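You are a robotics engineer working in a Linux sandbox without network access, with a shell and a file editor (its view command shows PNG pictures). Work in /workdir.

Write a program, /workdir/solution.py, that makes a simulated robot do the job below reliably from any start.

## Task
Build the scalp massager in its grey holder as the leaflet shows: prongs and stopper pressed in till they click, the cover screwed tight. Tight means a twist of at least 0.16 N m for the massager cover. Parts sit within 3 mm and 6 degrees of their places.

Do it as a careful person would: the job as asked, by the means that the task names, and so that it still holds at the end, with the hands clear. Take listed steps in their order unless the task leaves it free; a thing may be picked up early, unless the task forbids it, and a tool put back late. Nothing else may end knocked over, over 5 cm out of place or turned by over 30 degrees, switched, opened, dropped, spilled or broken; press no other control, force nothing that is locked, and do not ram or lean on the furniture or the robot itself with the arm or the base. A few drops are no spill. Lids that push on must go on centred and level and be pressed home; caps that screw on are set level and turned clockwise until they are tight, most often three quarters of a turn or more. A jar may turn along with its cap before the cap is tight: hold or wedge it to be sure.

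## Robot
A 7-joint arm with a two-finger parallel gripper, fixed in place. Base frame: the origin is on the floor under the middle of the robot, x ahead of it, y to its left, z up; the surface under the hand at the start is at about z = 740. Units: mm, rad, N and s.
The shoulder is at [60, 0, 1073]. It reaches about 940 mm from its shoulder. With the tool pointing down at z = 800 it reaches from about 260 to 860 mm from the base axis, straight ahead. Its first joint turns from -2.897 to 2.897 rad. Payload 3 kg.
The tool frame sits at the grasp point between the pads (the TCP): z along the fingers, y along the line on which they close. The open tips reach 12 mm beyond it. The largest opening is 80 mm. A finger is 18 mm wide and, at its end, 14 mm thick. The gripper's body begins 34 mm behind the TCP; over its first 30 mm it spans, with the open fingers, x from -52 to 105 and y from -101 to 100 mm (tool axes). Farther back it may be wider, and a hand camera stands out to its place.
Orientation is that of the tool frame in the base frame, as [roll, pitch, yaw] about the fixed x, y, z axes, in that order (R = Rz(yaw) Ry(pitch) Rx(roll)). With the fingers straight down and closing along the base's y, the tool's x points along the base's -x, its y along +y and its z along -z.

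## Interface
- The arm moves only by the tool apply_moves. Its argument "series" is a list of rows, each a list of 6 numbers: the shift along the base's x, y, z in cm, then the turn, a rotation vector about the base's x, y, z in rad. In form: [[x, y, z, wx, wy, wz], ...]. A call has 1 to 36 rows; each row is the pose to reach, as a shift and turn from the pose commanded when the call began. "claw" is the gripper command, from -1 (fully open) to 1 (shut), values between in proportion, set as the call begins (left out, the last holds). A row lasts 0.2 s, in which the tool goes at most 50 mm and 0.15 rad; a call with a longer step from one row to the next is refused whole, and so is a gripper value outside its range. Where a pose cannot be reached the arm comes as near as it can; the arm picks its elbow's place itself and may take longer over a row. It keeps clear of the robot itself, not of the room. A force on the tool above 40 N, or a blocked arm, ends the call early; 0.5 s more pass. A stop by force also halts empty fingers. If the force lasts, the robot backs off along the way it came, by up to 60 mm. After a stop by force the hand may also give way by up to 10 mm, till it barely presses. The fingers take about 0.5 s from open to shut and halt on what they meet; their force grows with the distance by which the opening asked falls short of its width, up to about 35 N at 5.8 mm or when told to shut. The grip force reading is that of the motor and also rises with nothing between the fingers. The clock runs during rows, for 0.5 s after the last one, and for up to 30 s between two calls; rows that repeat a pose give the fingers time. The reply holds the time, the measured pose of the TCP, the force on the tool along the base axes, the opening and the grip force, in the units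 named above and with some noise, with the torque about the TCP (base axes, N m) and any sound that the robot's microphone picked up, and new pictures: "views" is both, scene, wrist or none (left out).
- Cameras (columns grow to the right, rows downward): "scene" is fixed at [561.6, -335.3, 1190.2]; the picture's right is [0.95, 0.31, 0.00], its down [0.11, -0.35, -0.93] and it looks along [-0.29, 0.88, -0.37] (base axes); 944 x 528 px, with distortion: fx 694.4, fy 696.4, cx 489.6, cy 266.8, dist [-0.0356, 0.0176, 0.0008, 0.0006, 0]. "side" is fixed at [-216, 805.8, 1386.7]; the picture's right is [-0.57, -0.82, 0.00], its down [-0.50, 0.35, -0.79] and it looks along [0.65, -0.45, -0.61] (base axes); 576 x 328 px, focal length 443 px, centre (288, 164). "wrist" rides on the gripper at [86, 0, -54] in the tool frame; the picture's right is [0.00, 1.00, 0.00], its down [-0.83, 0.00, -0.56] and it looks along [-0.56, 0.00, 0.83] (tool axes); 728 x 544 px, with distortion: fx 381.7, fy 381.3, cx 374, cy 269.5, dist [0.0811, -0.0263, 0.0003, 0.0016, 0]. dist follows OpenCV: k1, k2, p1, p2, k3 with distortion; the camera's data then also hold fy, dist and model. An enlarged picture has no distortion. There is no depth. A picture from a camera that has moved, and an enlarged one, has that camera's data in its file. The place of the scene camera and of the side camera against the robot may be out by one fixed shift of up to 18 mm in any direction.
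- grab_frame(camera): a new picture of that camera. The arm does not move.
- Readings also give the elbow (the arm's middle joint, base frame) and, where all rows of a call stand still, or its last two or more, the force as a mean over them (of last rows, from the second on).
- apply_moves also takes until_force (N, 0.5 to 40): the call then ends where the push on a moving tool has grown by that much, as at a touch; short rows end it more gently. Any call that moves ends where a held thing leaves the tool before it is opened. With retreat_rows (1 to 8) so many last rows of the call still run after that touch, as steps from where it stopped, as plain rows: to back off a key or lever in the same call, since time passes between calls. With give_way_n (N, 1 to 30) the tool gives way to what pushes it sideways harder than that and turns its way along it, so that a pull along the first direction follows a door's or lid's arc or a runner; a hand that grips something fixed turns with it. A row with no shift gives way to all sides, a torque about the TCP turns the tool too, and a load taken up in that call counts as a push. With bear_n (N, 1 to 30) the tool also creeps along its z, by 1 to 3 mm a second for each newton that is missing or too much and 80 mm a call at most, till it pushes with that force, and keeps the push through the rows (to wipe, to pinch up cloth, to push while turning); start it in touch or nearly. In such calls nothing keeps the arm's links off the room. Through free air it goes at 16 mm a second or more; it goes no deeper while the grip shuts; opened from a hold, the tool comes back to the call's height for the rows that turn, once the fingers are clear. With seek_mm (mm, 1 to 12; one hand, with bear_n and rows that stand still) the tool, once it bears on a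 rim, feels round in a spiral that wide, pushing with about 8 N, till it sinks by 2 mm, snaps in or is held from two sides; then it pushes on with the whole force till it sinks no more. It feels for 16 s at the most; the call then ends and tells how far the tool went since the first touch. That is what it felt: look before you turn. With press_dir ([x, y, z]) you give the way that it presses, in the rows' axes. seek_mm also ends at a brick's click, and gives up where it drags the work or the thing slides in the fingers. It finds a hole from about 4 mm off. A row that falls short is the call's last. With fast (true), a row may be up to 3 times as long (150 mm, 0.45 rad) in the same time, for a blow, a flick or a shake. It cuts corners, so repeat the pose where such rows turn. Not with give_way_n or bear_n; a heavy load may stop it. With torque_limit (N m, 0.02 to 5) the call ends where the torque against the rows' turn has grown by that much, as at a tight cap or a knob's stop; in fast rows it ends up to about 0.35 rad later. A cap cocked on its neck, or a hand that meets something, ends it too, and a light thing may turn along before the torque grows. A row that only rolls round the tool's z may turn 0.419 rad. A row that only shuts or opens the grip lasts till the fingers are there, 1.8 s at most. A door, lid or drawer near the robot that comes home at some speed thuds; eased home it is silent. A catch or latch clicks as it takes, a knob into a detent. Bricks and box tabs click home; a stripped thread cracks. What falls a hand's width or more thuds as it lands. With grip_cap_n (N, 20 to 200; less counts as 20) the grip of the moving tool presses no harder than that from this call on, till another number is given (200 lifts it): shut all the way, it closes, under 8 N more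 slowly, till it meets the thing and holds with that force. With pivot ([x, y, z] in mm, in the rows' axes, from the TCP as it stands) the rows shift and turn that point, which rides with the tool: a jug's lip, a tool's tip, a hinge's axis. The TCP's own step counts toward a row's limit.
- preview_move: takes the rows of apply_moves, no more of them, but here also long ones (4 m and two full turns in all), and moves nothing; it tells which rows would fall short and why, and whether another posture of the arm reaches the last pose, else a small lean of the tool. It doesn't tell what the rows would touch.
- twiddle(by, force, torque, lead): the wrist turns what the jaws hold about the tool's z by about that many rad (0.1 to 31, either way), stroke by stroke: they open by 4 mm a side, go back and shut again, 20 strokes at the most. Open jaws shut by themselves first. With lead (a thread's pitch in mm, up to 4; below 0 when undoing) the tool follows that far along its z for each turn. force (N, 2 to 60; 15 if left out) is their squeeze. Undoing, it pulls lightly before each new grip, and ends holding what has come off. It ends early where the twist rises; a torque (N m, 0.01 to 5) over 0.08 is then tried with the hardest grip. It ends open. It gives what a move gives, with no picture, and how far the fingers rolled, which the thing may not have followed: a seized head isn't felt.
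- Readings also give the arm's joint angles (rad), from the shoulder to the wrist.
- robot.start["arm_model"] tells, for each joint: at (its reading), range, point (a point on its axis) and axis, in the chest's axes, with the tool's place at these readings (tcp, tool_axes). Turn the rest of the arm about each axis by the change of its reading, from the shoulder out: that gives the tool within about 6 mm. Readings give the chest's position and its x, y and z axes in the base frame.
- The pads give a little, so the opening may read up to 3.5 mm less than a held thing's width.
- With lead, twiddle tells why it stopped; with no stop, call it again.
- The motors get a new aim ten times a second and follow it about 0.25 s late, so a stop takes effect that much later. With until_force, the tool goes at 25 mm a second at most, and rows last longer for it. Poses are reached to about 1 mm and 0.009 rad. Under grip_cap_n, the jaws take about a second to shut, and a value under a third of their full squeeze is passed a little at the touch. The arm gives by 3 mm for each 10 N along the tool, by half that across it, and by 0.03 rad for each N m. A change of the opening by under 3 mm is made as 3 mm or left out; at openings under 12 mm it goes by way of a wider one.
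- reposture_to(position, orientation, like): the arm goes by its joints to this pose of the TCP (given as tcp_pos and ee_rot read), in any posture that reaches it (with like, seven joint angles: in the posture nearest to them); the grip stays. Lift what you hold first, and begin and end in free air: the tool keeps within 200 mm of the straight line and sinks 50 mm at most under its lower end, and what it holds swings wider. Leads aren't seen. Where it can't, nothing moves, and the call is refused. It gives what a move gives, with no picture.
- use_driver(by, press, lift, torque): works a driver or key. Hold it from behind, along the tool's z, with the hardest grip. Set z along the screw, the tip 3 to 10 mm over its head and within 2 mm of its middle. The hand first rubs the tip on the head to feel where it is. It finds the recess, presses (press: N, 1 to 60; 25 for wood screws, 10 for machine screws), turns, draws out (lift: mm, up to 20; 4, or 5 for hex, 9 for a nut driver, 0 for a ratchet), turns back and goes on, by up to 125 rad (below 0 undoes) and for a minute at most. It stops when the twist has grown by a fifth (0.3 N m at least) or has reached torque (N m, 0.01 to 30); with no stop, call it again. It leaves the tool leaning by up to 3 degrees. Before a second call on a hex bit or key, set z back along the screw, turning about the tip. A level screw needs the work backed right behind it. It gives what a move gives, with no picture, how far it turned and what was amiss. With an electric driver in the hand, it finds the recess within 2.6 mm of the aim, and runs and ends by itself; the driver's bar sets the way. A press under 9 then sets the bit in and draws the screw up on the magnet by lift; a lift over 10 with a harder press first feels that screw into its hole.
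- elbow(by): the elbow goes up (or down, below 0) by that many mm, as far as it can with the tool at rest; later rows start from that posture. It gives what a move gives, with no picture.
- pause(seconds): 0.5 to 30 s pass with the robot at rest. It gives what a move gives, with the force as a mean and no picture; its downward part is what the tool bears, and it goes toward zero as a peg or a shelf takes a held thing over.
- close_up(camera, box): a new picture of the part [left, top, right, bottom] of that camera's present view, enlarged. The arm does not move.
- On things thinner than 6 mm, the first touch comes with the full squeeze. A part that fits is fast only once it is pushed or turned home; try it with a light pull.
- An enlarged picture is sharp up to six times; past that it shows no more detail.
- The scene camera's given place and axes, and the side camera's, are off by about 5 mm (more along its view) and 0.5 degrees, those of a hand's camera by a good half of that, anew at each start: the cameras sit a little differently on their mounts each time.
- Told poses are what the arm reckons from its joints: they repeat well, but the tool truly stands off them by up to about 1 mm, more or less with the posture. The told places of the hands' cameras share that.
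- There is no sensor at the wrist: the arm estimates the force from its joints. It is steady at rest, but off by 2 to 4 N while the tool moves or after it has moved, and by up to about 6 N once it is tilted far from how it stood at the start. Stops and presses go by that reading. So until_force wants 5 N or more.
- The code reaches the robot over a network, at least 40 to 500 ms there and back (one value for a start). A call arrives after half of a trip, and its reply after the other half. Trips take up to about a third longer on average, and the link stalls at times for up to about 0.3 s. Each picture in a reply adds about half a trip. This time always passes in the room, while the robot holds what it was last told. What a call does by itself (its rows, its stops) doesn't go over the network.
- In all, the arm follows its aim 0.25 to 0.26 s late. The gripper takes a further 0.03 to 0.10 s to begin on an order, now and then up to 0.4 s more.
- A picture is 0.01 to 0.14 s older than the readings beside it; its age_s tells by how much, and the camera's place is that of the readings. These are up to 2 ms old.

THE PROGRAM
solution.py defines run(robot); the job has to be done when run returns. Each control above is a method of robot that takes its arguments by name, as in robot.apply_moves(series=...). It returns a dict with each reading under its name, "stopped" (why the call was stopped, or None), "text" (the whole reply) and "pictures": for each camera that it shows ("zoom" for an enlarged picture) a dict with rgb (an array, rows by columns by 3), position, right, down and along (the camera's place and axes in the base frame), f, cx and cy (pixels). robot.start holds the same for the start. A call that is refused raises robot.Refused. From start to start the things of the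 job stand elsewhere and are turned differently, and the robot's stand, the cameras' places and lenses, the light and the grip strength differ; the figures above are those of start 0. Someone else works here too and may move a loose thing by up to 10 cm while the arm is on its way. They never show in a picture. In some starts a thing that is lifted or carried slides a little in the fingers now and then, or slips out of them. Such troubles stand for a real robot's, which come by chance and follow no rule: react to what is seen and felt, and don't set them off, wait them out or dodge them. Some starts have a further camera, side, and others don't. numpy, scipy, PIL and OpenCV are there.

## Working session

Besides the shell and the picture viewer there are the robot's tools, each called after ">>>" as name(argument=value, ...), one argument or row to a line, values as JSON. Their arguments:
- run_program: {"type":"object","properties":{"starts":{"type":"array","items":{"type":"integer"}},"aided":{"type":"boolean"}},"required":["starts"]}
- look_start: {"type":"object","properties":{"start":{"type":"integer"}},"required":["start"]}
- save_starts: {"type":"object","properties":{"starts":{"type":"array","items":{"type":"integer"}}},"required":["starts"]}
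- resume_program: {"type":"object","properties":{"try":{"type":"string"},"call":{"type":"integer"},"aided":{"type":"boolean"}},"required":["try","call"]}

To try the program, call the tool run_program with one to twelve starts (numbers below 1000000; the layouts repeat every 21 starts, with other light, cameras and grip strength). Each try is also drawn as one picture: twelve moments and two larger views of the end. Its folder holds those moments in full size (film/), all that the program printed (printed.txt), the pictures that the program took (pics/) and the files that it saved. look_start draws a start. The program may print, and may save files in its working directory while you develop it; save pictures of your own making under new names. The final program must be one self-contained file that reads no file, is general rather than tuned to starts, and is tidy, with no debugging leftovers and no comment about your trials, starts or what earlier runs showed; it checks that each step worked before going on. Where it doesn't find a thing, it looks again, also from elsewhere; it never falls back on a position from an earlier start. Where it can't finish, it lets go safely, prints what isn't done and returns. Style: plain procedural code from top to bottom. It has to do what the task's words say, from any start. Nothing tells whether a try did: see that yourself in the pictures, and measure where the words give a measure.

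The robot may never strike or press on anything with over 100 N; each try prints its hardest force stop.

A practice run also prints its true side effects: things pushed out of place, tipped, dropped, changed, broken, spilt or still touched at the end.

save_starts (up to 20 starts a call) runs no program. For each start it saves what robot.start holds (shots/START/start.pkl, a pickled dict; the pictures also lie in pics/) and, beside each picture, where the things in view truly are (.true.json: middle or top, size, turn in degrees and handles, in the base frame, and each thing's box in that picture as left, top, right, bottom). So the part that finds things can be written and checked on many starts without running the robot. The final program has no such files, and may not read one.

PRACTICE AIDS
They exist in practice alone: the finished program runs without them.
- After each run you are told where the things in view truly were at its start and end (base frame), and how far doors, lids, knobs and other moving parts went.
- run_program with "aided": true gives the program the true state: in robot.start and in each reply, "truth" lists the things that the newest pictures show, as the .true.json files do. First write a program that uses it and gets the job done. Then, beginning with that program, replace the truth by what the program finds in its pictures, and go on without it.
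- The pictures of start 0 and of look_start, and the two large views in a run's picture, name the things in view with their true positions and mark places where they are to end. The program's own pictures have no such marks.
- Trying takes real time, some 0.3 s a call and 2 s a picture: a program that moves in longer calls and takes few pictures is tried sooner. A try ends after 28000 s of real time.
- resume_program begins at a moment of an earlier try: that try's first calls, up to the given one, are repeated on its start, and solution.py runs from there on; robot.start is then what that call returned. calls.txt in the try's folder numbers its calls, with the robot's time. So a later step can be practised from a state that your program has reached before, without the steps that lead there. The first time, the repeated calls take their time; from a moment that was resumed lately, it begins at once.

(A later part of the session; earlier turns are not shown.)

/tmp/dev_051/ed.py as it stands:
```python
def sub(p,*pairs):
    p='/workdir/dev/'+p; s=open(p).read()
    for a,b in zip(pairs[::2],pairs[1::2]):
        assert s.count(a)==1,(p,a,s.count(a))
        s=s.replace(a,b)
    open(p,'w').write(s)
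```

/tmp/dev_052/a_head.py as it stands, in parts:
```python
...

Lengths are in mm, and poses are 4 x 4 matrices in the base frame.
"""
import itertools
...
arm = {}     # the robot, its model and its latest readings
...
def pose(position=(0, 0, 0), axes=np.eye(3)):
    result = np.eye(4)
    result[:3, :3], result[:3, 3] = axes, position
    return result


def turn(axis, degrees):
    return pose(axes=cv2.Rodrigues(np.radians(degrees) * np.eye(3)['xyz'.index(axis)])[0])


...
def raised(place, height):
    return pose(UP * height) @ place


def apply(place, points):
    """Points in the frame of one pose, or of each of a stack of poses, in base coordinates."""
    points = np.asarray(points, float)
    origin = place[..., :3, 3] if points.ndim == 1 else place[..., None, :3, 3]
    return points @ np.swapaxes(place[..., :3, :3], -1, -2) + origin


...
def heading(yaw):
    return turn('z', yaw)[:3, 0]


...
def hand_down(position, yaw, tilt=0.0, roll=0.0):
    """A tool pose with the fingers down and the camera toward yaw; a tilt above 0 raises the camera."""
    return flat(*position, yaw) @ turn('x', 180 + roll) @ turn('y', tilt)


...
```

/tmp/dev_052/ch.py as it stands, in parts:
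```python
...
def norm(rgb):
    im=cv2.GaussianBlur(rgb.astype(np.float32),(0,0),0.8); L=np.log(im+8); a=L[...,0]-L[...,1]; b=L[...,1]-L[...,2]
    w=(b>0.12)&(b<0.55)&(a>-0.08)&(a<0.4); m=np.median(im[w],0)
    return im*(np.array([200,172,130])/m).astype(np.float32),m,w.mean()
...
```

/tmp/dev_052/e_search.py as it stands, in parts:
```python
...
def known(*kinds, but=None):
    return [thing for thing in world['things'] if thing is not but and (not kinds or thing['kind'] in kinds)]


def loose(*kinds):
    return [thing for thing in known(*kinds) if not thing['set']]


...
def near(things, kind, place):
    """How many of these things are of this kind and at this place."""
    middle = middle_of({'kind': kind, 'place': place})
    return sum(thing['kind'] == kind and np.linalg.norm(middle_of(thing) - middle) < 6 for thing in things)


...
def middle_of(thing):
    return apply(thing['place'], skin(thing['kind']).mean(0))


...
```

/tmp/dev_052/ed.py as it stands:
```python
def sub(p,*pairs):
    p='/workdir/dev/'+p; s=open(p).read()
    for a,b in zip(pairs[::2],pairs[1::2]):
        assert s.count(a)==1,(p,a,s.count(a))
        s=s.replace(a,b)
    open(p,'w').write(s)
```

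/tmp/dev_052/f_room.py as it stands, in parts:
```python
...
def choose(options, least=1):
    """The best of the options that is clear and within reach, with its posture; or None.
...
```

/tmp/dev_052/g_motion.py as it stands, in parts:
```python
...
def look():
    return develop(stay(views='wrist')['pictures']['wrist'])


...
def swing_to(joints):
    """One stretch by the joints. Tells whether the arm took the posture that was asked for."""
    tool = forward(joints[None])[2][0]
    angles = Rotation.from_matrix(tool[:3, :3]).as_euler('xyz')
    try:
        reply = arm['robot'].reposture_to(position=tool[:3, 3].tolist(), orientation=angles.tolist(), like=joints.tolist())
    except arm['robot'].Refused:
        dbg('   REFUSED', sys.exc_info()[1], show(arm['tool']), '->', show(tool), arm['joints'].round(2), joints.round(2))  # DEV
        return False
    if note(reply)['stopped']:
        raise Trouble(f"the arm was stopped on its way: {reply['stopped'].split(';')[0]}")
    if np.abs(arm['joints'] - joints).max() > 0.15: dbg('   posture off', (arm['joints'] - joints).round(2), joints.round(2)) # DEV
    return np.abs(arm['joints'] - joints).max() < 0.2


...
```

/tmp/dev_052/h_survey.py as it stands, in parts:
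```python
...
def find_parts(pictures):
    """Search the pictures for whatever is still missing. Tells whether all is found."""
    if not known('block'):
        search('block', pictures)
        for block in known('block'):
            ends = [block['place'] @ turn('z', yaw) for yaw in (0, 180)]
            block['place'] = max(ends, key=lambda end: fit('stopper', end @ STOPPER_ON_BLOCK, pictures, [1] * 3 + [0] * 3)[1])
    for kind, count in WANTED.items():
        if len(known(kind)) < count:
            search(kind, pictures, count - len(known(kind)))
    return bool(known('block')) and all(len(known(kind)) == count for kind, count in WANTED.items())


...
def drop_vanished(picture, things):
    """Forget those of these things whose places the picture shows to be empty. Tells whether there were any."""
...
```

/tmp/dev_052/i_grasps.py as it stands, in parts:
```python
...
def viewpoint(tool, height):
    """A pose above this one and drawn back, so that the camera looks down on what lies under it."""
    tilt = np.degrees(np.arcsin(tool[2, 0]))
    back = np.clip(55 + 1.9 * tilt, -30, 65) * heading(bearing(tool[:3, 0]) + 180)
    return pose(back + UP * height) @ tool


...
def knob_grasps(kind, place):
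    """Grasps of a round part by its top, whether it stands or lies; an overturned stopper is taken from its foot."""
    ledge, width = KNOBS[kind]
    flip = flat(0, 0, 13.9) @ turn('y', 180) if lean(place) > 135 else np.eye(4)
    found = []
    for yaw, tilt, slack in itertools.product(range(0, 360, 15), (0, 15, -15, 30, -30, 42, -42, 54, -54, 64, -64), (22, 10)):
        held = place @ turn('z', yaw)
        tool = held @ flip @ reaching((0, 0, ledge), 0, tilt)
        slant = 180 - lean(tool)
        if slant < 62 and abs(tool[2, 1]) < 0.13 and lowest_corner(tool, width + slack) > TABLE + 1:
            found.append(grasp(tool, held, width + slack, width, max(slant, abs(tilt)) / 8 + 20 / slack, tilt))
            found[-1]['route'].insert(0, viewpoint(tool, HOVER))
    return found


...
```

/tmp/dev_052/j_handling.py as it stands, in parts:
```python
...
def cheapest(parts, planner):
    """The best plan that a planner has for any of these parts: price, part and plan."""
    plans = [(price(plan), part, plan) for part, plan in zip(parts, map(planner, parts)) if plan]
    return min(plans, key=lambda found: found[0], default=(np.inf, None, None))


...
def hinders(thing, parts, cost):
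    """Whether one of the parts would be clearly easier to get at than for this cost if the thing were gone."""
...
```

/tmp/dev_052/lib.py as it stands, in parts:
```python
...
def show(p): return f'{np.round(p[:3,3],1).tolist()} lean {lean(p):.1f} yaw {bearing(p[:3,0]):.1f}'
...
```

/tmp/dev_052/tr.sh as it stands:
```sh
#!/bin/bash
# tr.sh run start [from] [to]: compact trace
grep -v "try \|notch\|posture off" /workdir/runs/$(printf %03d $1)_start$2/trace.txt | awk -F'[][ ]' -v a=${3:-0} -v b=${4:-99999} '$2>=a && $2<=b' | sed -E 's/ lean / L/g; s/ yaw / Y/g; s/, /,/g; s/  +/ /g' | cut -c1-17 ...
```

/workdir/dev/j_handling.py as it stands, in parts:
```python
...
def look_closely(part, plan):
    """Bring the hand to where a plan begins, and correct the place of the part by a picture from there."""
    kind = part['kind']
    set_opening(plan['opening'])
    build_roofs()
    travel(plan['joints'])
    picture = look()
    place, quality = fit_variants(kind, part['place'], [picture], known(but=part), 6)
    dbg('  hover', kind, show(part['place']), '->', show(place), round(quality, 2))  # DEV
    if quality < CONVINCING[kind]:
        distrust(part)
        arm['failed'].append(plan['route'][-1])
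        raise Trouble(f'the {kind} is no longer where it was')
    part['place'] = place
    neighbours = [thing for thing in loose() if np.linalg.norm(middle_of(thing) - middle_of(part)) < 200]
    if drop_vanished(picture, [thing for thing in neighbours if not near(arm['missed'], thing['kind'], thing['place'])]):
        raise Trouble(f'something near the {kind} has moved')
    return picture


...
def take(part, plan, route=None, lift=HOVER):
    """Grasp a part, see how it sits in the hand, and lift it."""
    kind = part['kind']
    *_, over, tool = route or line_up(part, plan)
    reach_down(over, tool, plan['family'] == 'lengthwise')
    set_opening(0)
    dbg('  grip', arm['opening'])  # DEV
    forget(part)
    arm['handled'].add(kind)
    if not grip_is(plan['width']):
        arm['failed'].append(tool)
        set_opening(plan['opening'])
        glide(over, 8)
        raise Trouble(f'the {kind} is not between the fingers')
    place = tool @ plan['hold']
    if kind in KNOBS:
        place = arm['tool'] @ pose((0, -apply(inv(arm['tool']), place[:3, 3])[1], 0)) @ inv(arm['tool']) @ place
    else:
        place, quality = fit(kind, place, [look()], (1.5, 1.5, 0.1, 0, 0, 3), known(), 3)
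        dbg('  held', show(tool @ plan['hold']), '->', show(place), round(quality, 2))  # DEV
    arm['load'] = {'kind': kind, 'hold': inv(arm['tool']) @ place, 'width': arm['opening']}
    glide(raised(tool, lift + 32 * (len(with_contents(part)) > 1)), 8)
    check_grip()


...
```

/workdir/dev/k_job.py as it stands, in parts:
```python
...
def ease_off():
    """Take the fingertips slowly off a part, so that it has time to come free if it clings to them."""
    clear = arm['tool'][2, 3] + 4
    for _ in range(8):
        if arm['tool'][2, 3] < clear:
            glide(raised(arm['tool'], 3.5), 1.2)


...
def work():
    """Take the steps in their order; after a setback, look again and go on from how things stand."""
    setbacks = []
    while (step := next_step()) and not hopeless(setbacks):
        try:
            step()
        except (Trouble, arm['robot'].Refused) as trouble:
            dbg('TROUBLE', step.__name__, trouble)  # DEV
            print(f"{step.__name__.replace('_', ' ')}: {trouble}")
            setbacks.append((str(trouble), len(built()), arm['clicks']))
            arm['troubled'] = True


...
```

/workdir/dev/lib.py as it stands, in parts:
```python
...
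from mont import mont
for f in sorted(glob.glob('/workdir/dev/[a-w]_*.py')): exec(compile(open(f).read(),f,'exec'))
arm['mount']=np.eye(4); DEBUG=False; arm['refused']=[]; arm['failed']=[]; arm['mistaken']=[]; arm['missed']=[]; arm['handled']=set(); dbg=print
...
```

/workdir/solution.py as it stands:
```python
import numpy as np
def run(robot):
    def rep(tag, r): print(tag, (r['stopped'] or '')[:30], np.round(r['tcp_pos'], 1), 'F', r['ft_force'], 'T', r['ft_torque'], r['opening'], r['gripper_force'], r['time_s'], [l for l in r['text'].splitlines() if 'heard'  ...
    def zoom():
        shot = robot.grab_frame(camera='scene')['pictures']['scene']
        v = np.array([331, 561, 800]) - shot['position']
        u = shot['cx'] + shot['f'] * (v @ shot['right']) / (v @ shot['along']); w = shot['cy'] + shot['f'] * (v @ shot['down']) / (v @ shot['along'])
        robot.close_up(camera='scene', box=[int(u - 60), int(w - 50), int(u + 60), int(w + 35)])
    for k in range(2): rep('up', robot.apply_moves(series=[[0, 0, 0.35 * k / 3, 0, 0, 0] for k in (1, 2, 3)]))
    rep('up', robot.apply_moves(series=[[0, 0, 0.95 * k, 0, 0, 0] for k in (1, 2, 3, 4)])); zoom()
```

```bash
cd /workdir; cp /tmp/sol_052.py solution.py; python3 - <<'E'
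exec(open('/workdir/dev/ed.py').read())
sub('k_job.py','"""Take the fingertips slowly off a part, so that it has time to come free if it clings to them."""','"""Take the fingertips slowly off a part that they press on, so that it cannot jump."""')
E
cd dev; ./tr.sh 52 49 | grep -B3 -A1 TROUBLE | grep -v "refit\|^--" | cut -c1-130 | head -34; ./tr.sh 52 45 | grep -B4 TROUBLE | cut -c1-130; ./tr.sh 52 103 | grep -A1 -B1 "STOP" | cut -c1-130
```

```text
[117 p25] move aside prong [324.7,635.6,747.0] L83.1 Y95.3 (1,0) 2 25 4.5
[121 p26] hover prong [324.7,635.6,747.0] L83.1 Y95.3 -> [324.5,635.9,747.0] L83.1 Y95.4 0.96
[121 p26] vanished tank [254. 585. 740.] 101 168 0.0
[121 p26] TROUBLE place_prong something near the prong has moved
[125 p27] move aside prong [324.5,635.9,747.0] L83.1 Y95.4 (1,0) 2 25 4.5
[134 p29] held [324.5,635.6,747.0] L83.1 Y95.3 -> [323.8,635.7,747.0] L83.1 Y95.6 0.88
[138 p29] STOP stopped in row 5: the held thing left the tool; the commanded pose is [-0. 2. 1.] op 0.0 [196. 436. 776.]
[138 p29] parked [197.0,438.4,746.9] L83.0 Y-120.0 left 22.4
[138 p29] TROUBLE place_prong the prong has slipped out of the fingers
[213 p40] grip 13.0
[214 p41] held [196.7,440.4,747.0] L83.1 Y-120.2 -> [196.7,440.9,747.0] L83.1 Y-120.5 0.86
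[216 p41] STOP stopped in row 3: the held thing left the tool; the commanded pose is [-3. -1. 0.] op 0.0 [254. 467. 802.]
[216 p41] TROUBLE place_prong the prong has slipped out of the fingers
[276 p50] pressed 22 left -0.7
[279 p51] shove [527.9,336.8,786.5] L76.4 Y-171.5 False 4 8.2 [32. 17. 0.] => [554.2,351.2,779.0] L66.4 Y-175.4
[282 p52] hover prong [527.9,336.8,786.5] L76.4 Y-171.5 -> [527.9,336.8,750.0] L79.6 Y-175.4 0.0
[282 p52] TROUBLE place_prong the prong is no longer where it was
[291 p55] shove [546.2,328.0,760.5] L63.7 Y176.3 False 3 14.0 [21. 1. 0.] => [561.3,330.8,747.0] L83.1 Y-178.4
[294 p56] hover prong [546.2,328.0,760.5] L63.7 Y176.3 -> [545.9,317.2,747.0] L83.1 Y-170.9 0.95
[294 p56] TROUBLE place_prong the way to the prong is not as planned
[301 p58] TROUBLE place_prong the prong cannot be taken where it lies
[178 p34] hover prong [191.1,604.9,746.9] L83.0 Y120.0 -> [191.7,604.4,747.0] L83.1 Y120.5 0.96
[183 p34] reached,left 0.1 off [ 0.2 -0.1 0. ]
[184 p34] grip 13.0
[185 p35] held [191.7,604.4,747.0] L83.1 Y120.5 -> [192.3,604.8,747.0] L83.1 Y120.2 0.91
[187 p35] TROUBLE place_prong the prong cannot be brought to its place as it is held
[148 p29] SOUND ['heard: snap']
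[148 p29] STOP stopped in row 20: the force on the tool passed its limit at 40 N (the [-1. 1. 0.] op 0.0 [430. 624. 818.]
[148 p29] pressed 22 left 0.9
```

```bash
cd /workdir; cat > dev/final.sh <<'E'
#!/bin/bash
# builds the final solution.py: no logging
cd /workdir; python3 - <<'P'
import glob,re
s=''.join(open(f).read() for f in sorted(glob.glob('dev/[a-w]_*.py')))
s='\n'.join(l.rstrip() for l in s.splitlines() if not l.rstrip().endswith('# DEV'))+'\n'
s=re.sub(r'\n{2,}(# -{20,})',r'\n\n\n\1',s); s=re.sub(r'\n{4,}','\n\n\n',s).rstrip()+'\n'
open('solution.py','w').write(s)
P
python3 -m py_compile solution.py; python3 dev/lint.py -u; awk 'length>120{print FNR": "length": "$0}' solution.py; wc solution.py; grep -n "dbg\|DEBUG\|show(" solution.py
E
chmod +x dev/final.sh; dev/final.sh; python3 -m pyflakes solution.py 2>&1 | head; python3 -m pycodestyle --max-line-length=120 solution.py 2>&1 | head
```

```text
unused quality in take
unused globals ['run']
890: 123:         reply = arm['robot'].reposture_to(position=tool[:3, 3].tolist(), orientation=angles.tolist(), like=joints.tolist())
1019: 126:             block['place'] = max(ends, key=lambda end: fit('stopper', end @ STOPPER_ON_BLOCK, pictures, [1] * 3 + [0] * 3)[1])
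1049: 126:     return [apply(known('holder')[0]['place'], radius * heading(first + 90 * k)) for radius, first in rings for k in range(4)]
1140: 125:     for yaw, tilt, slack in itertools.product(range(0, 360, 15), (0, 15, -15, 30, -30, 42, -42, 54, -54, 64, -64), (22, 10)):
1174: 121:         for side, slant, roll in itertools.product((1, -1), (-54, -42, -28, -14, 0, 12, 24, 32, 38, 44, 54), (0, 6, -6)):
1322: 122:         start = frame @ pose((-gap, 0, -under)) @ turn('y', ahead) @ turn('x', side) @ hand_down((-depth, aside, 12), yaw)
1431: 121:     if drop_vanished(picture, [thing for thing in neighbours if not near(arm['missed'], thing['kind'], thing['place'])]):
1604: 121:         aside = cheapest([thing for thing in loose('tank', 'cover', 'plate') if hinders(thing, parts, cost)], plan_grasp)
1638: 121:     plan = choose([{'route': [viewpoint(tool, 75), raised(tool, 75), tool], 'opening': 16, 'cost': 0} for tool in tools])
 2109 12100 94159 solution.py
python3.13: No module named pyflakes
python3.13: No module named pycodestyle
```

```bash
cd /workdir; cat > /tmp/e3.py <<'E'
exec(open('/workdir/dev/ed.py').read())
sub('g_motion.py',
'''    angles = Rotation.from_matrix(tool[:3, :3]).as_euler('xyz')
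    try:
        reply = arm['robot'].reposture_to(position=tool[:3, 3].tolist(), orientation=angles.tolist(), like=joints.tolist())
''','''    angles = Rotation.from_matrix(tool[:3, :3]).as_euler('xyz').tolist()
    try:
        reply = arm['robot'].reposture_to(position=tool[:3, 3].tolist(), orientation=angles, like=joints.tolist())
''')
sub('h_survey.py',
'''        for block in known('block'):
            ends = [block['place'] @ turn('z', yaw) for yaw in (0, 180)]
            block['place'] = max(ends, key=lambda end: fit('stopper', end @ STOPPER_ON_BLOCK, pictures, [1] * 3 + [0] * 3)[1])
''','''        for block in known('block'):   # its longer end is the one that the stopper stands on
            ends = [block['place'] @ turn('z', yaw) for yaw in (0, 180)]
            qualities = [fit('stopper', end @ STOPPER_ON_BLOCK, pictures, (1, 1, 1, 0, 0, 0))[1] for end in ends]
            block['place'] = ends[np.argmax(qualities)]
''',
'''    return [apply(known('holder')[0]['place'], radius * heading(first + 90 * k)) for radius, first in rings for k in range(4)]
''','''    holder = known('holder')[0]['place']
    return [apply(holder, radius * heading(first + 90 * k)) for radius, first in rings for k in range(4)]
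''')
sub('i_grasps.py',
'''    found = []
    for yaw, tilt, slack in itertools.product(range(0, 360, 15), (0, 15, -15, 30, -30, 42, -42, 54, -54, 64, -64), (22, 10)):
''','''    tilts, found = (0, 15, -15, 30, -30, 42, -42, 54, -54, 64, -64), []
    for yaw, tilt, slack in itertools.product(range(0, 360, 15), tilts, (22, 10)):
''',
'''    found = []
    for z, skew, opening in spots:
''','''    slants, found = (-54, -42, -28, -14, 0, 12, 24, 32, 38, 44, 54), []
    for z, skew, opening in spots:
''',
'''itertools.product((1, -1), (-54, -42, -28, -14, 0, 12, 24, 32, 38, 44, 54), (0, 6, -6)):''','''itertools.product((1, -1), slants, (0, 6, -6)):''',
'''        start = frame @ pose((-gap, 0, -under)) @ turn('y', ahead) @ turn('x', side) @ hand_down((-depth, aside, 12), yaw)
''','''        edge = frame @ pose((-gap, 0, -under)) @ turn('y', ahead) @ turn('x', side)
        start = edge @ hand_down((-depth, aside, 12), yaw)
''')
sub('j_handling.py',
'''    neighbours = [thing for thing in loose() if np.linalg.norm(middle_of(thing) - middle_of(part)) < 200]
    if drop_vanished(picture, [thing for thing in neighbours if not near(arm['missed'], thing['kind'], thing['place'])]):
''','''    neighbours = [thing for thing in loose() if np.linalg.norm(middle_of(thing) - middle_of(part)) < 200
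                  and not near(arm['missed'], thing['kind'], thing['place'])]
    if drop_vanished(picture, neighbours):
''',
'''        aside = cheapest([thing for thing in loose('tank', 'cover', 'plate') if hinders(thing, parts, cost)], plan_grasp)
''','''        in_the_way = [thing for thing in loose('tank', 'cover', 'plate') if hinders(thing, parts, cost)]
        aside = cheapest(in_the_way, plan_grasp)
''',
'''    plan = choose([{'route': [viewpoint(tool, 75), raised(tool, 75), tool], 'opening': 16, 'cost': 0} for tool in tools])
''','''    routes = [[viewpoint(tool, 75), raised(tool, 75), tool] for tool in tools]
    plan = choose([{'route': route, 'opening': 16, 'cost': 0} for route in routes])
''',
'''        place, quality = fit(kind, place, [look()], (1.5, 1.5, 0.1, 0, 0, 3), known(), 3)
        dbg('  held', show(tool @ plan['hold']), '->', show(place), round(quality, 2))  # DEV
''','''        place, _ = fit(kind, place, [look()], (1.5, 1.5, 0.1, 0, 0, 3), known(), 3)
        dbg('  held', show(tool @ plan['hold']), '->', show(place), round(_, 2))  # DEV
''')
sub('k_job.py',
'''        except (Trouble, arm['robot'].Refused) as trouble:
''','''        except (Trouble, arm['robot'].Refused, IndexError, ValueError) as trouble:   # the last two: nothing to go by
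''')
sub('a_head.py',
'''Lengths are in mm, and poses are 4 x 4 matrices in the base frame.
''','''The wrist camera finds every thing by fitting the outline of its shape to the pictures. Each step is planned
against a height map of the table, and checked by a picture, by touch or by its click before the next one.
Lengths are in mm, and poses are 4 x 4 matrices in the base frame.
''')
E
python3 /tmp/e3.py; dev/final.sh; grep -n "#" solution.py | grep -v "^[0-9]*:# ---" | cut -c1-170 | wc -l; grep -n -i "start \|run \|trial\|tried\|earlier\|layout\|open(\|pickle" solution.py | grep -v "^[0-9]*: *\(start\|for \|def \|return\|if \|view\|route\|top\|stroke\)" | cut -c1-150
```

```text
unused globals ['run']
 2117 12183 94669 solution.py
38
24:    """A step did not go as planned; it may be tried again after a new look."""
87:    """Poses on the straight way from start to end."""
254:                found += [(start + edge * (i + 0.5) / count, unit(edge), one, other) for i in range(count)]
998:        arm['mount'], holder['place'] = nudge(done[:6]), start @ nudge(done[6:12])
1741:COVER_START = 11.5    # the cover's rim where the thread begins,
1952:        wound_back = [raised(arm['tool'], sunk) @ turn('z', share * np.degrees(start - arm['joints'][6]))
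1969:    """Run the cover down from this height, then slowly till it stops twice at one place; one stop may be noise."""
```

```bash
cd /workdir; rm -rf /tmp/dev_059; cp -r dev /tmp/dev_059; cp solution.py /tmp/sol_059.py
```

```text
(no output)
```

>>> run_program(
  starts=[41,46,48,52,55,56,57,63,65,68,79,159],
)

```text
start 41: the program ran to its end; ended at 1191 s after 591 calls; force stops 0; side effects: none; picture: runs/059_start41/film.png
truly, at the start (base frame, mm): prong plate middle [229.0, 645.0, 747.0], turned -147.0 degrees; oil tank middle [297.0, 816.0, 776.0], turned -73.0 degrees; roller prong middle [484.0, 415.0, 746.0], turned -22.0 degrees; roller prong middle [430.0, 573.0, 752.0], turned 43.0 degrees; roller prong middle [462.0, 689.0, 746.0], turned 72.0 degrees; roller prong middle [432.0, 365.0, 746.0], turned 29.0 degrees; roller prong middle [261.0, 486.0, 746.0], turned -83.0 degrees; massager cover middle [565.0, 516.0, 774.0], turned -31.0 degrees; filler stopper middle [425.0, 442.0, 783.0], turned 141.0 degrees
truly, at the end (base frame, mm): prong plate middle [417.0, 587.0, 791.0], turned -47.0 degrees; oil tank middle [417.0, 587.0, 825.0], turned -106.0 degrees; roller prong middle [440.0, 587.0, 781.0], turned -179.0 degrees; roller prong middle [394.0, 588.0, 781.0], turned 162.0 degrees; roller prong middle [418.0, 610.0, 781.0], turned -9.0 degrees; roller prong middle [417.0, 587.0, 781.0], turned -109.0 degrees; roller prong middle [416.0, 564.0, 781.0], turned 101.0 degrees; massager cover middle [417.0, 587.0, 823.0], turned -20.0 degrees; filler stopper middle [417.0, 587.0, 864.0], turned -140.0 degrees; prong block middle [358.0, 495.0, 760.0], turned -39.0 degrees; massager leaflet middle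 [546.0, 832.0, 873.0], turned -40.0 degrees; address label middle [98.0, 840.0, 815.0], turned -45.0 degrees
truly, parts that move: pink mailer right inner wall turns from 90 (shut) to 0 (open) degrees: 0 at the start, 0 to 0 on the way, 0 at the end; pink mailer right wall top turns from 90 (shut) to 0 (open) degrees: 0 at the start, 0 to 0 on the way, 0 at the end; pink mailer right front ear turns from 90 (shut) to 0 (open) degrees: -0 at the start, -0 to -0 on the way, -0 at the end
place plate: the fingers met something on their way down
place plate: the fingers met something on their way down
place prong: something near the prong has moved
The massager is built.

start 46: the program ran to its end; ended at 909 s after 520 calls; force stops 0; side effects: none; picture: runs/059_start46/film.png
truly, at the start (base frame, mm): prong plate middle [302.0, 546.0, 747.0], turned -156.0 degrees; oil tank middle [144.0, 701.0, 776.0], turned -91.0 degrees; roller prong middle [445.0, 451.0, 746.0], turned -74.0 degrees; roller prong middle [538.0, 535.0, 746.0], turned 133.0 degrees; roller prong middle [297.0, 670.0, 746.0], turned 138.0 degrees; roller prong middle [219.0, 652.0, 746.0], turned -47.0 degrees; roller prong middle [337.0, 735.0, 746.0], turned -115.0 degrees; massager cover middle [562.0, 708.0, 774.0], turned 92.0 degrees; filler stopper middle [591.0, 478.0, 783.0], turned 173.0 degrees; prong block middle [506.0, 488.0, 760.0], turned -7.0 degrees
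truly, at the end (base frame, mm): prong plate middle [431.0, 660.0, 791.0], turned 179.0 degrees; oil tank middle [431.0, 661.0, 825.0], turned -99.0 degrees; roller prong middle [447.0, 644.0, 781.0], turned -168.0 degrees; roller prong middle [415.0, 677.0, 781.0], turned -17.0 degrees; roller prong middle [414.0, 644.0, 781.0], turned -102.0 degrees; massager cover middle [431.0, 660.0, 823.0], turned 90.0 degrees; filler stopper middle [431.0, 661.0, 864.0], turned -135.0 degrees; prong block middle [506.0, 488.0, 760.0], turned -7.0 degrees; massager leaflet middle [353.0, 915.0, 873.0], turned 9.0 degrees; address label middle [25.0, 613.0, 815.0], turned 0.0 degrees
truly, parts that move: pink mailer right inner wall turns from 90 (shut) to 0 (open) degrees: 0 at the start, 0 to 0 on the way, 0 at the end; pink mailer right wall top turns from 90 (shut) to 0 (open) degrees: 0 at the start, 0 to 0 on the way, 0 at the end; pink mailer right outer wall turns from 90 (shut) to 0 (open) degrees: -0 at the start, -0 to -0 on the way, -0 at the end; pink mailer right lid wing turns from 90 (shut) to 0 (open) degrees: 0 at the start, 0 to 0 on the way, 0 at the end
place prong: the arm does not take the posture that is needed
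The massager is built.

start 48: the program ran to its end; ended at 1086 s after 580 calls; force stops 0; side effects: none; picture: runs/059_start48/film.png
truly, at the start (base frame, mm): prong plate middle [259.0, 632.0, 747.0], turned -62.0 degrees; oil tank middle [248.0, 806.0, 776.0], turned 101.0 degrees; roller prong middle [363.0, 746.0, 746.0], turned -50.0 degrees; roller prong middle [260.0, 444.0, 746.0], turned -137.0 degrees; roller prong middle [382.0, 490.0, 746.0], turned -118.0 degrees; roller prong middle [368.0, 367.0, 746.0], turned 107.0 degrees; roller prong middle [533.0, 640.0, 746.0], turned -20.0 degrees; massager cover middle [493.0, 464.0, 774.0], turned -21.0 degrees; filler stopper middle [417.0, 382.0, 783.0], turned 135.0 degrees; prong block middle [357.0, 442.0, 760.0], turned -45.0 degrees
truly, at the end (base frame, mm): prong plate middle [417.0, 588.0, 791.0], turned -46.0 degrees; oil tank middle [418.0, 588.0, 825.0], turned 82.0 degrees; roller prong middle [417.0, 565.0, 781.0], turned -2.0 degrees; roller prong middle [394.0, 588.0, 781.0], turned -37.0 degrees; roller prong middle [441.0, 587.0, 781.0], turned -69.0 degrees; roller prong middle [418.0, 611.0, 781.0], turned -138.0 degrees; roller prong middle [417.0, 588.0, 781.0], turned 30.0 degrees; massager cover middle [417.0, 588.0, 823.0], turned -8.0 degrees; filler stopper middle [418.0, 588.0, 864.0], turned -148.0 degrees; prong block middle [357.0, 442.0, 760.0], turned -45.0 degrees; massager leaflet middle [611.0, 802.0, 873.0], turned -40.0 degrees; address label middle [98.0, 840.0, 815.0], turned -45.0 degrees
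truly, parts that move: pink mailer right inner wall turns from 90 (shut) to 0 (open) degrees: 0 at the start, 0 to 0 on the way, 0 at the end; pink mailer right wall top turns from 90 (shut) to 0 (open) degrees: 0 at the start, 0 to 0 on the way, 0 at the end; pink mailer right outer wall turns from 90 (shut) to 0 (open) degrees: -0 at the start, -0 to -0 on the way, -0 at the end; pink mailer right lid wing turns from 90 (shut) to 0 (open) degrees: 0 at the start, 0 to 0 on the way, 0 at the end; pink mailer right front ear turns from 90 (shut) to 0 (open) degrees: -0 at the start, -0 to -0 on the way, -0 at the end
The massager is built.

start 52: the program ran to its end; ended at 947 s after 469 calls; force stops 0; side effects: none; picture: runs/059_start52/film.png
truly, at the start (base frame, mm): prong plate middle [291.0, 554.0, 747.0], turned 53.0 degrees; oil tank middle [346.0, 784.0, 776.0], turned -61.0 degrees; roller prong middle [267.0, 438.0, 746.0], turned -82.0 degrees; roller prong middle [187.0, 600.0, 746.0], turned -20.0 degrees; roller prong middle [480.0, 654.0, 746.0], turned 78.0 degrees; roller prong middle [354.0, 632.0, 746.0], turned 75.0 degrees; roller prong middle [366.0, 504.0, 746.0], turned -154.0 degrees; massager cover middle [582.0, 453.0, 774.0], turned -125.0 degrees; filler stopper middle [453.0, 346.0, 783.0], turned 135.0 degrees; prong block middle [392.0, 407.0, 760.0], turned -45.0 degrees
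truly, at the end (base frame, mm): prong plate middle [453.0, 552.0, 791.0], turned -46.0 degrees; oil tank middle [453.0, 552.0, 825.0], turned -79.0 degrees; roller prong middle [453.0, 552.0, 781.0], turned -69.0 degrees; roller prong middle [476.0, 552.0, 781.0], turned 145.0 degrees; roller prong middle [430.0, 553.0, 781.0], turned -16.0 degrees; roller prong middle [453.0, 575.0, 781.0], turned -96.0 degrees; roller prong middle [452.0, 529.0, 781.0], turned -59.0 degrees; massager cover middle [453.0, 552.0, 823.0], turned -112.0 degrees; filler stopper middle [453.0, 552.0, 864.0], turned -133.0 degrees; prong block middle [393.0, 407.0, 760.0], turned -45.0 degrees; massager leaflet middle [641.0, 781.0, 873.0], turned -58.0 degrees; address label middle [133.0, 805.0, 815.0], turned -45.0 degrees
The massager is built.

start 55: the program ran to its end; ended at 1013 s after 544 calls; force stops 0; side effects: none; picture: runs/059_start55/film.png
truly, at the start (base frame, mm): prong plate middle [567.0, -394.0, 747.0], turned -123.0 degrees; oil tank middle [665.0, -497.0, 776.0], turned -101.0 degrees; roller prong middle [484.0, -627.0, 746.0], turned -96.0 degrees; roller prong middle [423.0, -656.0, 746.0], turned 153.0 degrees; roller prong middle [537.0, -499.0, 746.0], turned 146.0 degrees; roller prong middle [353.0, -513.0, 746.0], turned 22.0 degrees; roller prong middle [515.0, -495.0, 746.0], turned -76.0 degrees; massager cover middle [511.0, -755.0, 774.0], turned 115.0 degrees; filler stopper middle [346.0, -594.0, 783.0], turned 45.0 degrees; prong block middle [406.0, -534.0, 760.0], turned -135.0 degrees
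truly, at the end (base frame, mm): prong plate middle [552.0, -593.0, 791.0], turned -137.0 degrees; oil tank middle [552.0, -594.0, 825.0], turned -151.0 degrees; roller prong middle [553.0, -570.0, 781.0], turned 59.0 degrees; roller prong middle [529.0, -593.0, 781.0], turned -170.0 degrees; roller prong middle [551.0, -616.0, 781.0], turned -114.0 degrees; roller prong middle [552.0, -593.0, 781.0], turned -171.0 degrees; roller prong middle [575.0, -594.0, 781.0], turned 3.0 degrees; massager cover middle [552.0, -593.0, 823.0], turned 117.0 degrees; filler stopper middle [552.0, -594.0, 864.0], turned 102.0 degrees; prong block middle [406.0, -534.0, 760.0], turned -135.0 degrees; massager leaflet middle [786.0, -753.0, 873.0], turned -141.0 degrees; address label middle [805.0, -275.0, 815.0], turned -135.0 degrees
truly, parts that move: pink mailer right inner wall turns from 90 (shut) to 0 (open) degrees: 0 at the start, 0 to 0 on the way, 0 at the end; pink mailer right outer wall turns from 90 (shut) to 0 (open) degrees: -0 at the start, -0 to -0 on the way, -0 at the end; pink mailer right lid wing turns from 90 (shut) to 0 (open) degrees: 0 at the start, 0 to 0 on the way, 0 at the end
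place prong: the arm was stopped on its way: the held thing left the tool
The massager is built.

start 56: the program ran to its end; ended at 991 s after 478 calls; force stops 0; side effects: none; picture: runs/059_start56/film.png
truly, at the start (base frame, mm): prong plate middle [269.0, 626.0, 747.0], turned 157.0 degrees; oil tank middle [549.0, 690.0, 776.0], turned -134.0 degrees; roller prong middle [608.0, 411.0, 746.0], turned -142.0 degrees; roller prong middle [508.0, 286.0, 746.0], turned -110.0 degrees; roller prong middle [423.0, 604.0, 746.0], turned -126.0 degrees; roller prong middle [613.0, 611.0, 746.0], turned 134.0 degrees; roller prong middle [349.0, 526.0, 746.0], turned -44.0 degrees; massager cover middle [688.0, 442.0, 774.0], turned -41.0 degrees; filler stopper middle [539.0, 346.0, 783.0], turned 133.0 degrees
truly, at the end (base frame, mm): prong plate middle [523.0, 552.0, 791.0], turned 133.0 degrees; oil tank middle [523.0, 552.0, 825.0], turned -152.0 degrees; roller prong middle [522.0, 529.0, 781.0], turned -45.0 degrees; roller prong middle [546.0, 551.0, 781.0], turned -62.0 degrees; roller prong middle [500.0, 553.0, 781.0], turned -45.0 degrees; roller prong middle [524.0, 575.0, 781.0], turned -127.0 degrees; roller prong middle [523.0, 552.0, 781.0], turned -83.0 degrees; massager cover middle [523.0, 552.0, 823.0], turned -87.0 degrees; filler stopper middle [523.0, 552.0, 864.0], turned -133.0 degrees; prong block middle [481.0, 407.0, 760.0], turned -47.0 degrees; massager leaflet middle [698.0, 767.0, 873.0], turned -48.0 degrees; address label middle [204.0, 805.0, 815.0], turned -45.0 degrees
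truly, parts that move: pink mailer right front ear turns from 90 (shut) to 0 (open) degrees: -0 at the start, -0 to -0 on the way, -0 at the end; pink mailer right inner wall turns from 90 (shut) to 0 (open) degrees: 0 at the start, 0 to 0 on the way, 0 at the end; pink mailer right wall top turns from 90 (shut) to 0 (open) degrees: 0 at the start, 0 to 0 on the way, 0 at the end; pink mailer right outer wall turns from 90 (shut) to 0 (open) degrees: -0 at the start, -0 to -0 on the way, -0 at the end; pink mailer front wall turns from 90 (shut) to 0 (open) degrees: 0 at the start, 0 to 0 on the way, 0 at the end
The massager is built.

start 57: the program ran to its end; ended at 1129 s after 553 calls; force stops 1, the hardest at 40 N; side effects: none; picture: runs/059_start57/film.png
truly, at the start (base frame, mm): prong plate middle [694.0, 476.0, 747.0], turned -32.0 degrees; oil tank middle [866.0, 398.0, 776.0], turned 139.0 degrees; roller prong middle [681.0, 180.0, 746.0], turned 134.0 degrees; roller prong middle [725.0, 196.0, 746.0], turned -8.0 degrees; roller prong middle [593.0, 328.0, 746.0], turned 88.0 degrees; roller prong middle [448.0, 191.0, 746.0], turned -77.0 degrees; roller prong middle [383.0, 307.0, 746.0], turned -123.0 degrees; massager cover middle [546.0, 221.0, 774.0], turned -120.0 degrees; filler stopper middle [455.0, 313.0, 783.0], turned 45.0 degrees
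truly, at the end (base frame, mm): prong plate middle [659.0, 290.0, 791.0], turned -137.0 degrees; oil tank middle [659.0, 290.0, 825.0], turned 52.0 degrees; roller prong middle [682.0, 290.0, 781.0], turned 151.0 degrees; roller prong middle [659.0, 313.0, 781.0], turned -87.0 degrees; roller prong middle [658.0, 267.0, 781.0], turned 97.0 degrees; roller prong middle [636.0, 291.0, 781.0], turned -180.0 degrees; roller prong middle [659.0, 290.0, 781.0], turned -98.0 degrees; massager cover middle [659.0, 290.0, 823.0], turned -37.0 degrees; filler stopper middle [659.0, 290.0, 864.0], turned 44.0 degrees; prong block middle [515.0, 373.0, 760.0], turned -135.0 degrees; massager leaflet middle [888.0, 136.0, 873.0], turned -127.0 degrees; address label middle [911.0, 609.0, 815.0], turned -135.0 degrees
truly, parts that move: pink mailer right inner wall turns from 90 (shut) to 0 (open) degrees: 0 at the start, 0 to 0 on the way, 0 at the end; pink mailer right front ear turns from 90 (shut) to 0 (open) degrees: -0 at the start, -0 to -0 on the way, -0 at the end; pink mailer right outer wall turns from 90 (shut) to 0 (open) degrees: -0 at the start, -0 to -0 on the way, -0 at the end; pink mailer right lid wing turns from 90 (shut) to 0 (open) degrees: 0 at the start, 0 to 0 on the way, 0 at the end
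place plate: the plate has slipped out of the fingers
place prong: something near the prong has moved
The massager is built.

start 63: the program ran to its end; ended at 962 s after 456 calls; force stops 0; side effects: none; picture: runs/059_start63/film.png
truly, at the start (base frame, mm): prong plate middle [197.0, 477.0, 747.0], turned -25.0 degrees; oil tank middle [415.0, 595.0, 776.0], turned -129.0 degrees; roller prong middle [481.0, 244.0, 746.0], turned -164.0 degrees; roller prong middle [245.0, 628.0, 746.0], turned -127.0 degrees; roller prong middle [302.0, 525.0, 746.0], turned 178.0 degrees; roller prong middle [434.0, 380.0, 750.0], turned -23.0 degrees; roller prong middle [511.0, 472.0, 746.0], turned -23.0 degrees; massager cover middle [566.0, 388.0, 774.0], turned 173.0 degrees; filler stopper middle [412.0, 258.0, 783.0], turned 132.0 degrees; prong block middle [355.0, 321.0, 760.0], turned -48.0 degrees; massager leaflet middle [561.0, 702.0, 873.0], turned -53.0 degrees
truly, at the end (base frame, mm): prong plate middle [417.0, 446.0, 791.0], turned -47.0 degrees; oil tank middle [417.0, 446.0, 825.0], turned 169.0 degrees; roller prong middle [417.0, 446.0, 781.0], turned -28.0 degrees; roller prong middle [416.0, 423.0, 781.0], turned -57.0 degrees; roller prong middle [394.0, 447.0, 781.0], turned 175.0 degrees; roller prong middle [440.0, 446.0, 781.0], turned 0.0 degrees; massager cover middle [417.0, 446.0, 823.0], turned -175.0 degrees; filler stopper middle [417.0, 446.0, 864.0], turned -170.0 degrees; prong block middle [355.0, 321.0, 760.0], turned -48.0 degrees; massager leaflet middle [561.0, 702.0, 873.0], turned -53.0 degrees; address label middle [98.0, 699.0, 815.0], turned -45.0 degrees
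truly, parts that move: pink mailer right inner wall turns from 90 (shut) to 0 (open) degrees: 0 at the start, 0 to 0 on the way, 0 at the end; pink mailer right wall top turns from 90 (shut) to 0 (open) degrees: 0 at the start, 0 to 0 on the way, 0 at the end; pink mailer right front ear turns from 90 (shut) to 0 (open) degrees: -0 at the start, -0 to -0 on the way, -0 at the end; pink mailer right outer wall turns from 90 (shut) to 0 (open) degrees: -0 at the start, -0 to -0 on the way, -0 at the end
The massager is built.

start 65: the program ran to its end; ended at 926 s after 520 calls; force stops 0; side effects: none; picture: runs/059_start65/film.png
truly, at the start (base frame, mm): prong plate middle [31.0, 570.0, 747.0], turned 2.0 degrees; oil tank middle [321.0, 763.0, 776.0], turned -161.0 degrees; roller prong middle [414.0, 528.0, 746.0], turned 68.0 degrees; roller prong middle [224.0, 767.0, 746.0], turned 118.0 degrees; roller prong middle [95.0, 456.0, 746.0], turned -168.0 degrees; roller prong middle [402.0, 473.0, 746.0], turned -39.0 degrees; roller prong middle [152.0, 753.0, 746.0], turned 9.0 degrees; massager cover middle [398.0, 616.0, 774.0], turned 9.0 degrees; filler stopper middle [364.0, 525.0, 783.0], turned -179.0 degrees; prong block middle [279.0, 523.0, 760.0], turned 1.0 degrees
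truly, at the end (base frame, mm): prong plate middle [230.0, 661.0, 791.0], turned -1.0 degrees; oil tank middle [231.0, 661.0, 825.0], turned 109.0 degrees; roller prong middle [230.0, 661.0, 781.0], turned -81.0 degrees; roller prong middle [246.0, 644.0, 781.0], turned -41.0 degrees; roller prong middle [247.0, 677.0, 781.0], turned -130.0 degrees; roller prong middle [214.0, 645.0, 781.0], turned -130.0 degrees; roller prong middle [214.0, 677.0, 781.0], turned -60.0 degrees; massager cover middle [230.0, 661.0, 823.0], turned 20.0 degrees; filler stopper middle [231.0, 661.0, 864.0], turned -134.0 degrees; prong block middle [279.0, 523.0, 760.0], turned 1.0 degrees; massager leaflet middle [160.0, 931.0, 873.0], turned 4.0 degrees; address label middle [-175.0, 613.0, 815.0], turned 0.0 degrees
truly, parts that move: pink mailer right inner wall turns from 90 (shut) to 0 (open) degrees: 0 at the start, 0 to 0 on the way, 0 at the end; pink mailer right wall top turns from 90 (shut) to 0 (open) degrees: 0 at the start, 0 to 0 on the way, 0 at the end; pink mailer right outer wall turns from 90 (shut) to 0 (open) degrees: -0 at the start, -0 to -0 on the way, -0 at the end
place plate: the plate has slipped out of the fingers
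place prong: the way to the prong is not as planned
place prong: the prong has slipped out of the fingers
The massager is built.

start 68: the program ran to its end; ended at 952 s after 535 calls; force stops 1, the hardest at 40 N; side effects: none; picture: runs/059_start68/film.png
truly, at the start (base frame, mm): prong plate middle [531.0, 602.0, 747.0], turned -71.0 degrees; oil tank middle [657.0, 485.0, 776.0], turned -82.0 degrees; roller prong middle [604.0, 410.0, 746.0], turned 171.0 degrees; roller prong middle [331.0, 343.0, 746.0], turned -165.0 degrees; roller prong middle [599.0, 344.0, 746.0], turned -8.0 degrees; roller prong middle [512.0, 360.0, 752.0], turned 58.0 degrees; roller prong middle [516.0, 265.0, 746.0], turned -91.0 degrees; massager cover middle [421.0, 213.0, 774.0], turned 134.0 degrees; filler stopper middle [284.0, 425.0, 783.0], turned 45.0 degrees; prong block middle [344.0, 486.0, 760.0], turned -135.0 degrees
truly, at the end (base frame, mm): prong plate middle [446.0, 361.0, 791.0], turned -137.0 degrees; oil tank middle [447.0, 362.0, 825.0], turned -85.0 degrees; roller prong middle [446.0, 361.0, 781.0], turned -37.0 degrees; roller prong middle [423.0, 362.0, 781.0], turned 0.0 degrees; roller prong middle [445.0, 338.0, 781.0], turned -56.0 degrees; roller prong middle [447.0, 385.0, 781.0], turned 33.0 degrees; roller prong middle [469.0, 361.0, 781.0], turned -73.0 degrees; massager cover middle [446.0, 361.0, 823.0], turned 153.0 degrees; filler stopper middle [447.0, 362.0, 864.0], turned 35.0 degrees; prong block middle [344.0, 486.0, 760.0], turned -135.0 degrees; massager leaflet middle [692.0, 233.0, 873.0], turned -132.0 degrees; address label middle [699.0, 680.0, 815.0], turned -135.0 degrees
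truly, parts that move: pink mailer right inner wall turns from 90 (shut) to 0 (open) degrees: 0 at the start, 0 to 0 on the way, 0 at the end; pink mailer right wall top turns from 90 (shut) to 0 (open) degrees: 0 at the start, 0 to 0 on the way, 0 at the end; pink mailer right outer wall turns from 90 (shut) to 0 (open) degrees: -0 at the start, -0 to -0 on the way, -0 at the end
place prong: the prong has slipped out of the fingers
place cover: the cover has slipped out of the fingers
The massager is built.

start 79: the program ran to its end; ended at 927 s after 463 calls; force stops 1, the hardest at 40 N; side effects: none; picture: runs/059_start79/film.png
truly, at the start (base frame, mm): prong plate middle [79.0, 505.0, 747.0], turned 159.0 degrees; oil tank middle [193.0, 618.0, 776.0], turned 180.0 degrees; roller prong middle [488.0, 333.0, 745.0], turned -53.0 degrees; roller prong middle [519.0, 491.0, 746.0], turned 49.0 degrees; roller prong middle [407.0, 360.0, 746.0], turned -172.0 degrees; roller prong middle [191.0, 402.0, 746.0], turned -3.0 degrees; roller prong middle [246.0, 688.0, 746.0], turned -27.0 degrees; massager cover middle [534.0, 594.0, 774.0], turned -53.0 degrees; filler stopper middle [475.0, 415.0, 783.0], turned 180.0 degrees; address label middle [-75.0, 513.0, 815.0], turned 0.0 degrees; label feeder middle [-75.0, 556.0, 777.0], turned 0.0 degrees; balm tin middle [-95.0, 405.0, 750.0], turned 0.0 degrees; prong block middle [390.0, 415.0, 760.0], turned 0.0 degrees; pink mailer right inner wall middle [-187.0, 489.0, 741.0], turned to 0.0 degrees (shut 90.0, open 0.0)
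truly, at the end (base frame, mm): prong plate middle [331.0, 560.0, 791.0], turned 178.0 degrees; oil tank middle [332.0, 560.0, 825.0], turned 166.0 degrees; roller prong middle [315.0, 577.0, 781.0], turned 3.0 degrees; roller prong middle [348.0, 576.0, 781.0], turned 17.0 degrees; roller prong middle [314.0, 544.0, 781.0], turned 71.0 degrees; roller prong middle [331.0, 560.0, 781.0], turned -45.0 degrees; roller prong middle [347.0, 543.0, 781.0], turned -29.0 degrees; massager cover middle [331.0, 560.0, 823.0], turned -56.0 degrees; filler stopper middle [332.0, 560.0, 864.0], turned -164.0 degrees; prong block middle [390.0, 415.0, 760.0], turned 0.0 degrees; massager leaflet middle [308.0, 851.0, 873.0], turned 6.0 degrees; address label middle [-75.0, 513.0, 815.0], turned 0.0 degrees
truly, parts that move: pink mailer right inner wall turns from 90 (shut) to 0 (open) degrees: 0 at the start, 0 to 0 on the way, 0 at the end; pink mailer right wall top turns from 90 (shut) to 0 (open) degrees: 0 at the start, 0 to 0 on the way, 0 at the end; pink mailer right outer wall turns from 90 (shut) to 0 (open) degrees: -0 at the start, -0 to -0 on the way, -0 at the end; pink mailer right front ear turns from 90 (shut) to 0 (open) degrees: -0 at the start, -0 to -0 on the way, -0 at the end
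The massager is built.

start 159: the program ran to its end; ended at 822 s after 338 calls; force stops 0; side effects: none; picture: runs/059_start159/film.png
truly, at the start (base frame, mm): prong plate middle [361.0, 376.0, 747.0], turned 106.0 degrees; oil tank middle [373.0, 510.0, 776.0], turned -87.0 degrees; roller prong middle [463.0, 610.0, 746.0], turned 47.0 degrees; roller prong middle [563.0, 635.0, 746.0], turned 32.0 degrees; roller prong middle [317.0, 630.0, 746.0], turned 103.0 degrees; roller prong middle [786.0, 435.0, 746.0], turned -9.0 degrees; roller prong middle [624.0, 581.0, 746.0], turned 84.0 degrees; massager cover middle [739.0, 529.0, 774.0], turned -147.0 degrees; filler stopper middle [700.0, 393.0, 783.0], turned -165.0 degrees; address label middle [175.0, 463.0, 815.0], turned 0.0 degrees; label feeder middle [175.0, 506.0, 777.0], turned 0.0 degrees; balm tin middle [155.0, 355.0, 750.0], turned 0.0 degrees; pink mailer right inner wall middle [63.0, 438.0, 741.0], turned to 0.0 degrees (shut 90.0, open 0.0); pink mailer right wall top middle [31.0, 438.0, 741.0], turned to 0.0 degrees (shut 90.0, open 0.0); pink mailer right outer wall middle [-2.0, 439.0, 741.0], turned to -0.0 degrees (shut 90.0, open 0.0); pink mailer right front ear middle [-9.0, 351.0, 741.0], turned to -0.0 degrees (shut 90.0, open 0.0)
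truly, at the end (base frame, mm): prong plate middle [581.0, 511.0, 791.0], turned -180.0 degrees; oil tank middle [373.0, 510.0, 776.0], turned -87.0 degrees; roller prong middle [565.0, 494.0, 781.0], turned -148.0 degrees; roller prong middle [597.0, 527.0, 781.0], turned -119.0 degrees; roller prong middle [597.0, 494.0, 781.0], turned 114.0 degrees; roller prong middle [581.0, 511.0, 781.0], turned -78.0 degrees; roller prong middle [598.0, 575.0, 746.0], turned 76.0 degrees; massager cover middle [739.0, 529.0, 774.0], turned -147.0 degrees; filler stopper middle [700.0, 393.0, 783.0], turned -165.0 degrees; massager leaflet middle [469.0, 781.0, 873.0], turned -3.0 degrees; prong block middle [618.0, 371.0, 760.0], turned 15.0 degrees; address label middle [175.0, 463.0, 815.0], turned 0.0 degrees
truly, parts that move: pink mailer right inner wall turns from 90 (shut) to 0 (open) degrees: 0 at the start, 0 to 0 on the way, 0 at the end; pink mailer right wall top turns from 90 (shut) to 0 (open) degrees: 0 at the start, 0 to 0 on the way, 0 at the end; pink mailer right outer wall turns from 90 (shut) to 0 (open) degrees: -0 at the start, -0 to -0 on the way, -0 at the end; pink mailer right front ear turns from 90 (shut) to 0 (open) degrees: -0 at the start, -0 to -0 on the way, -0 at the end; pink mailer right back ear turns from 90 (shut) to 0 (open) degrees: 0 at the start, 0 to 0 on the way, 0 at the end; pink mailer right lid wing turns from 90 (shut) to 0 (open) degrees: 0 at the start, 0 to 0 on the way, 0 at the end
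place prong: the prong cannot be taken where it lies
place prong: the prong cannot be taken where it lies
place prong: the prong cannot be taken where it lies
place prong: the prong cannot be taken where it lies
place prong: the prong cannot be taken where it lies
place prong: the prong cannot be taken where it lies
Not done: not all prongs are in; the tank is not on; the cover is not screwed tight; the stopper is not in; 4 of the 6 clicks were heard.
```

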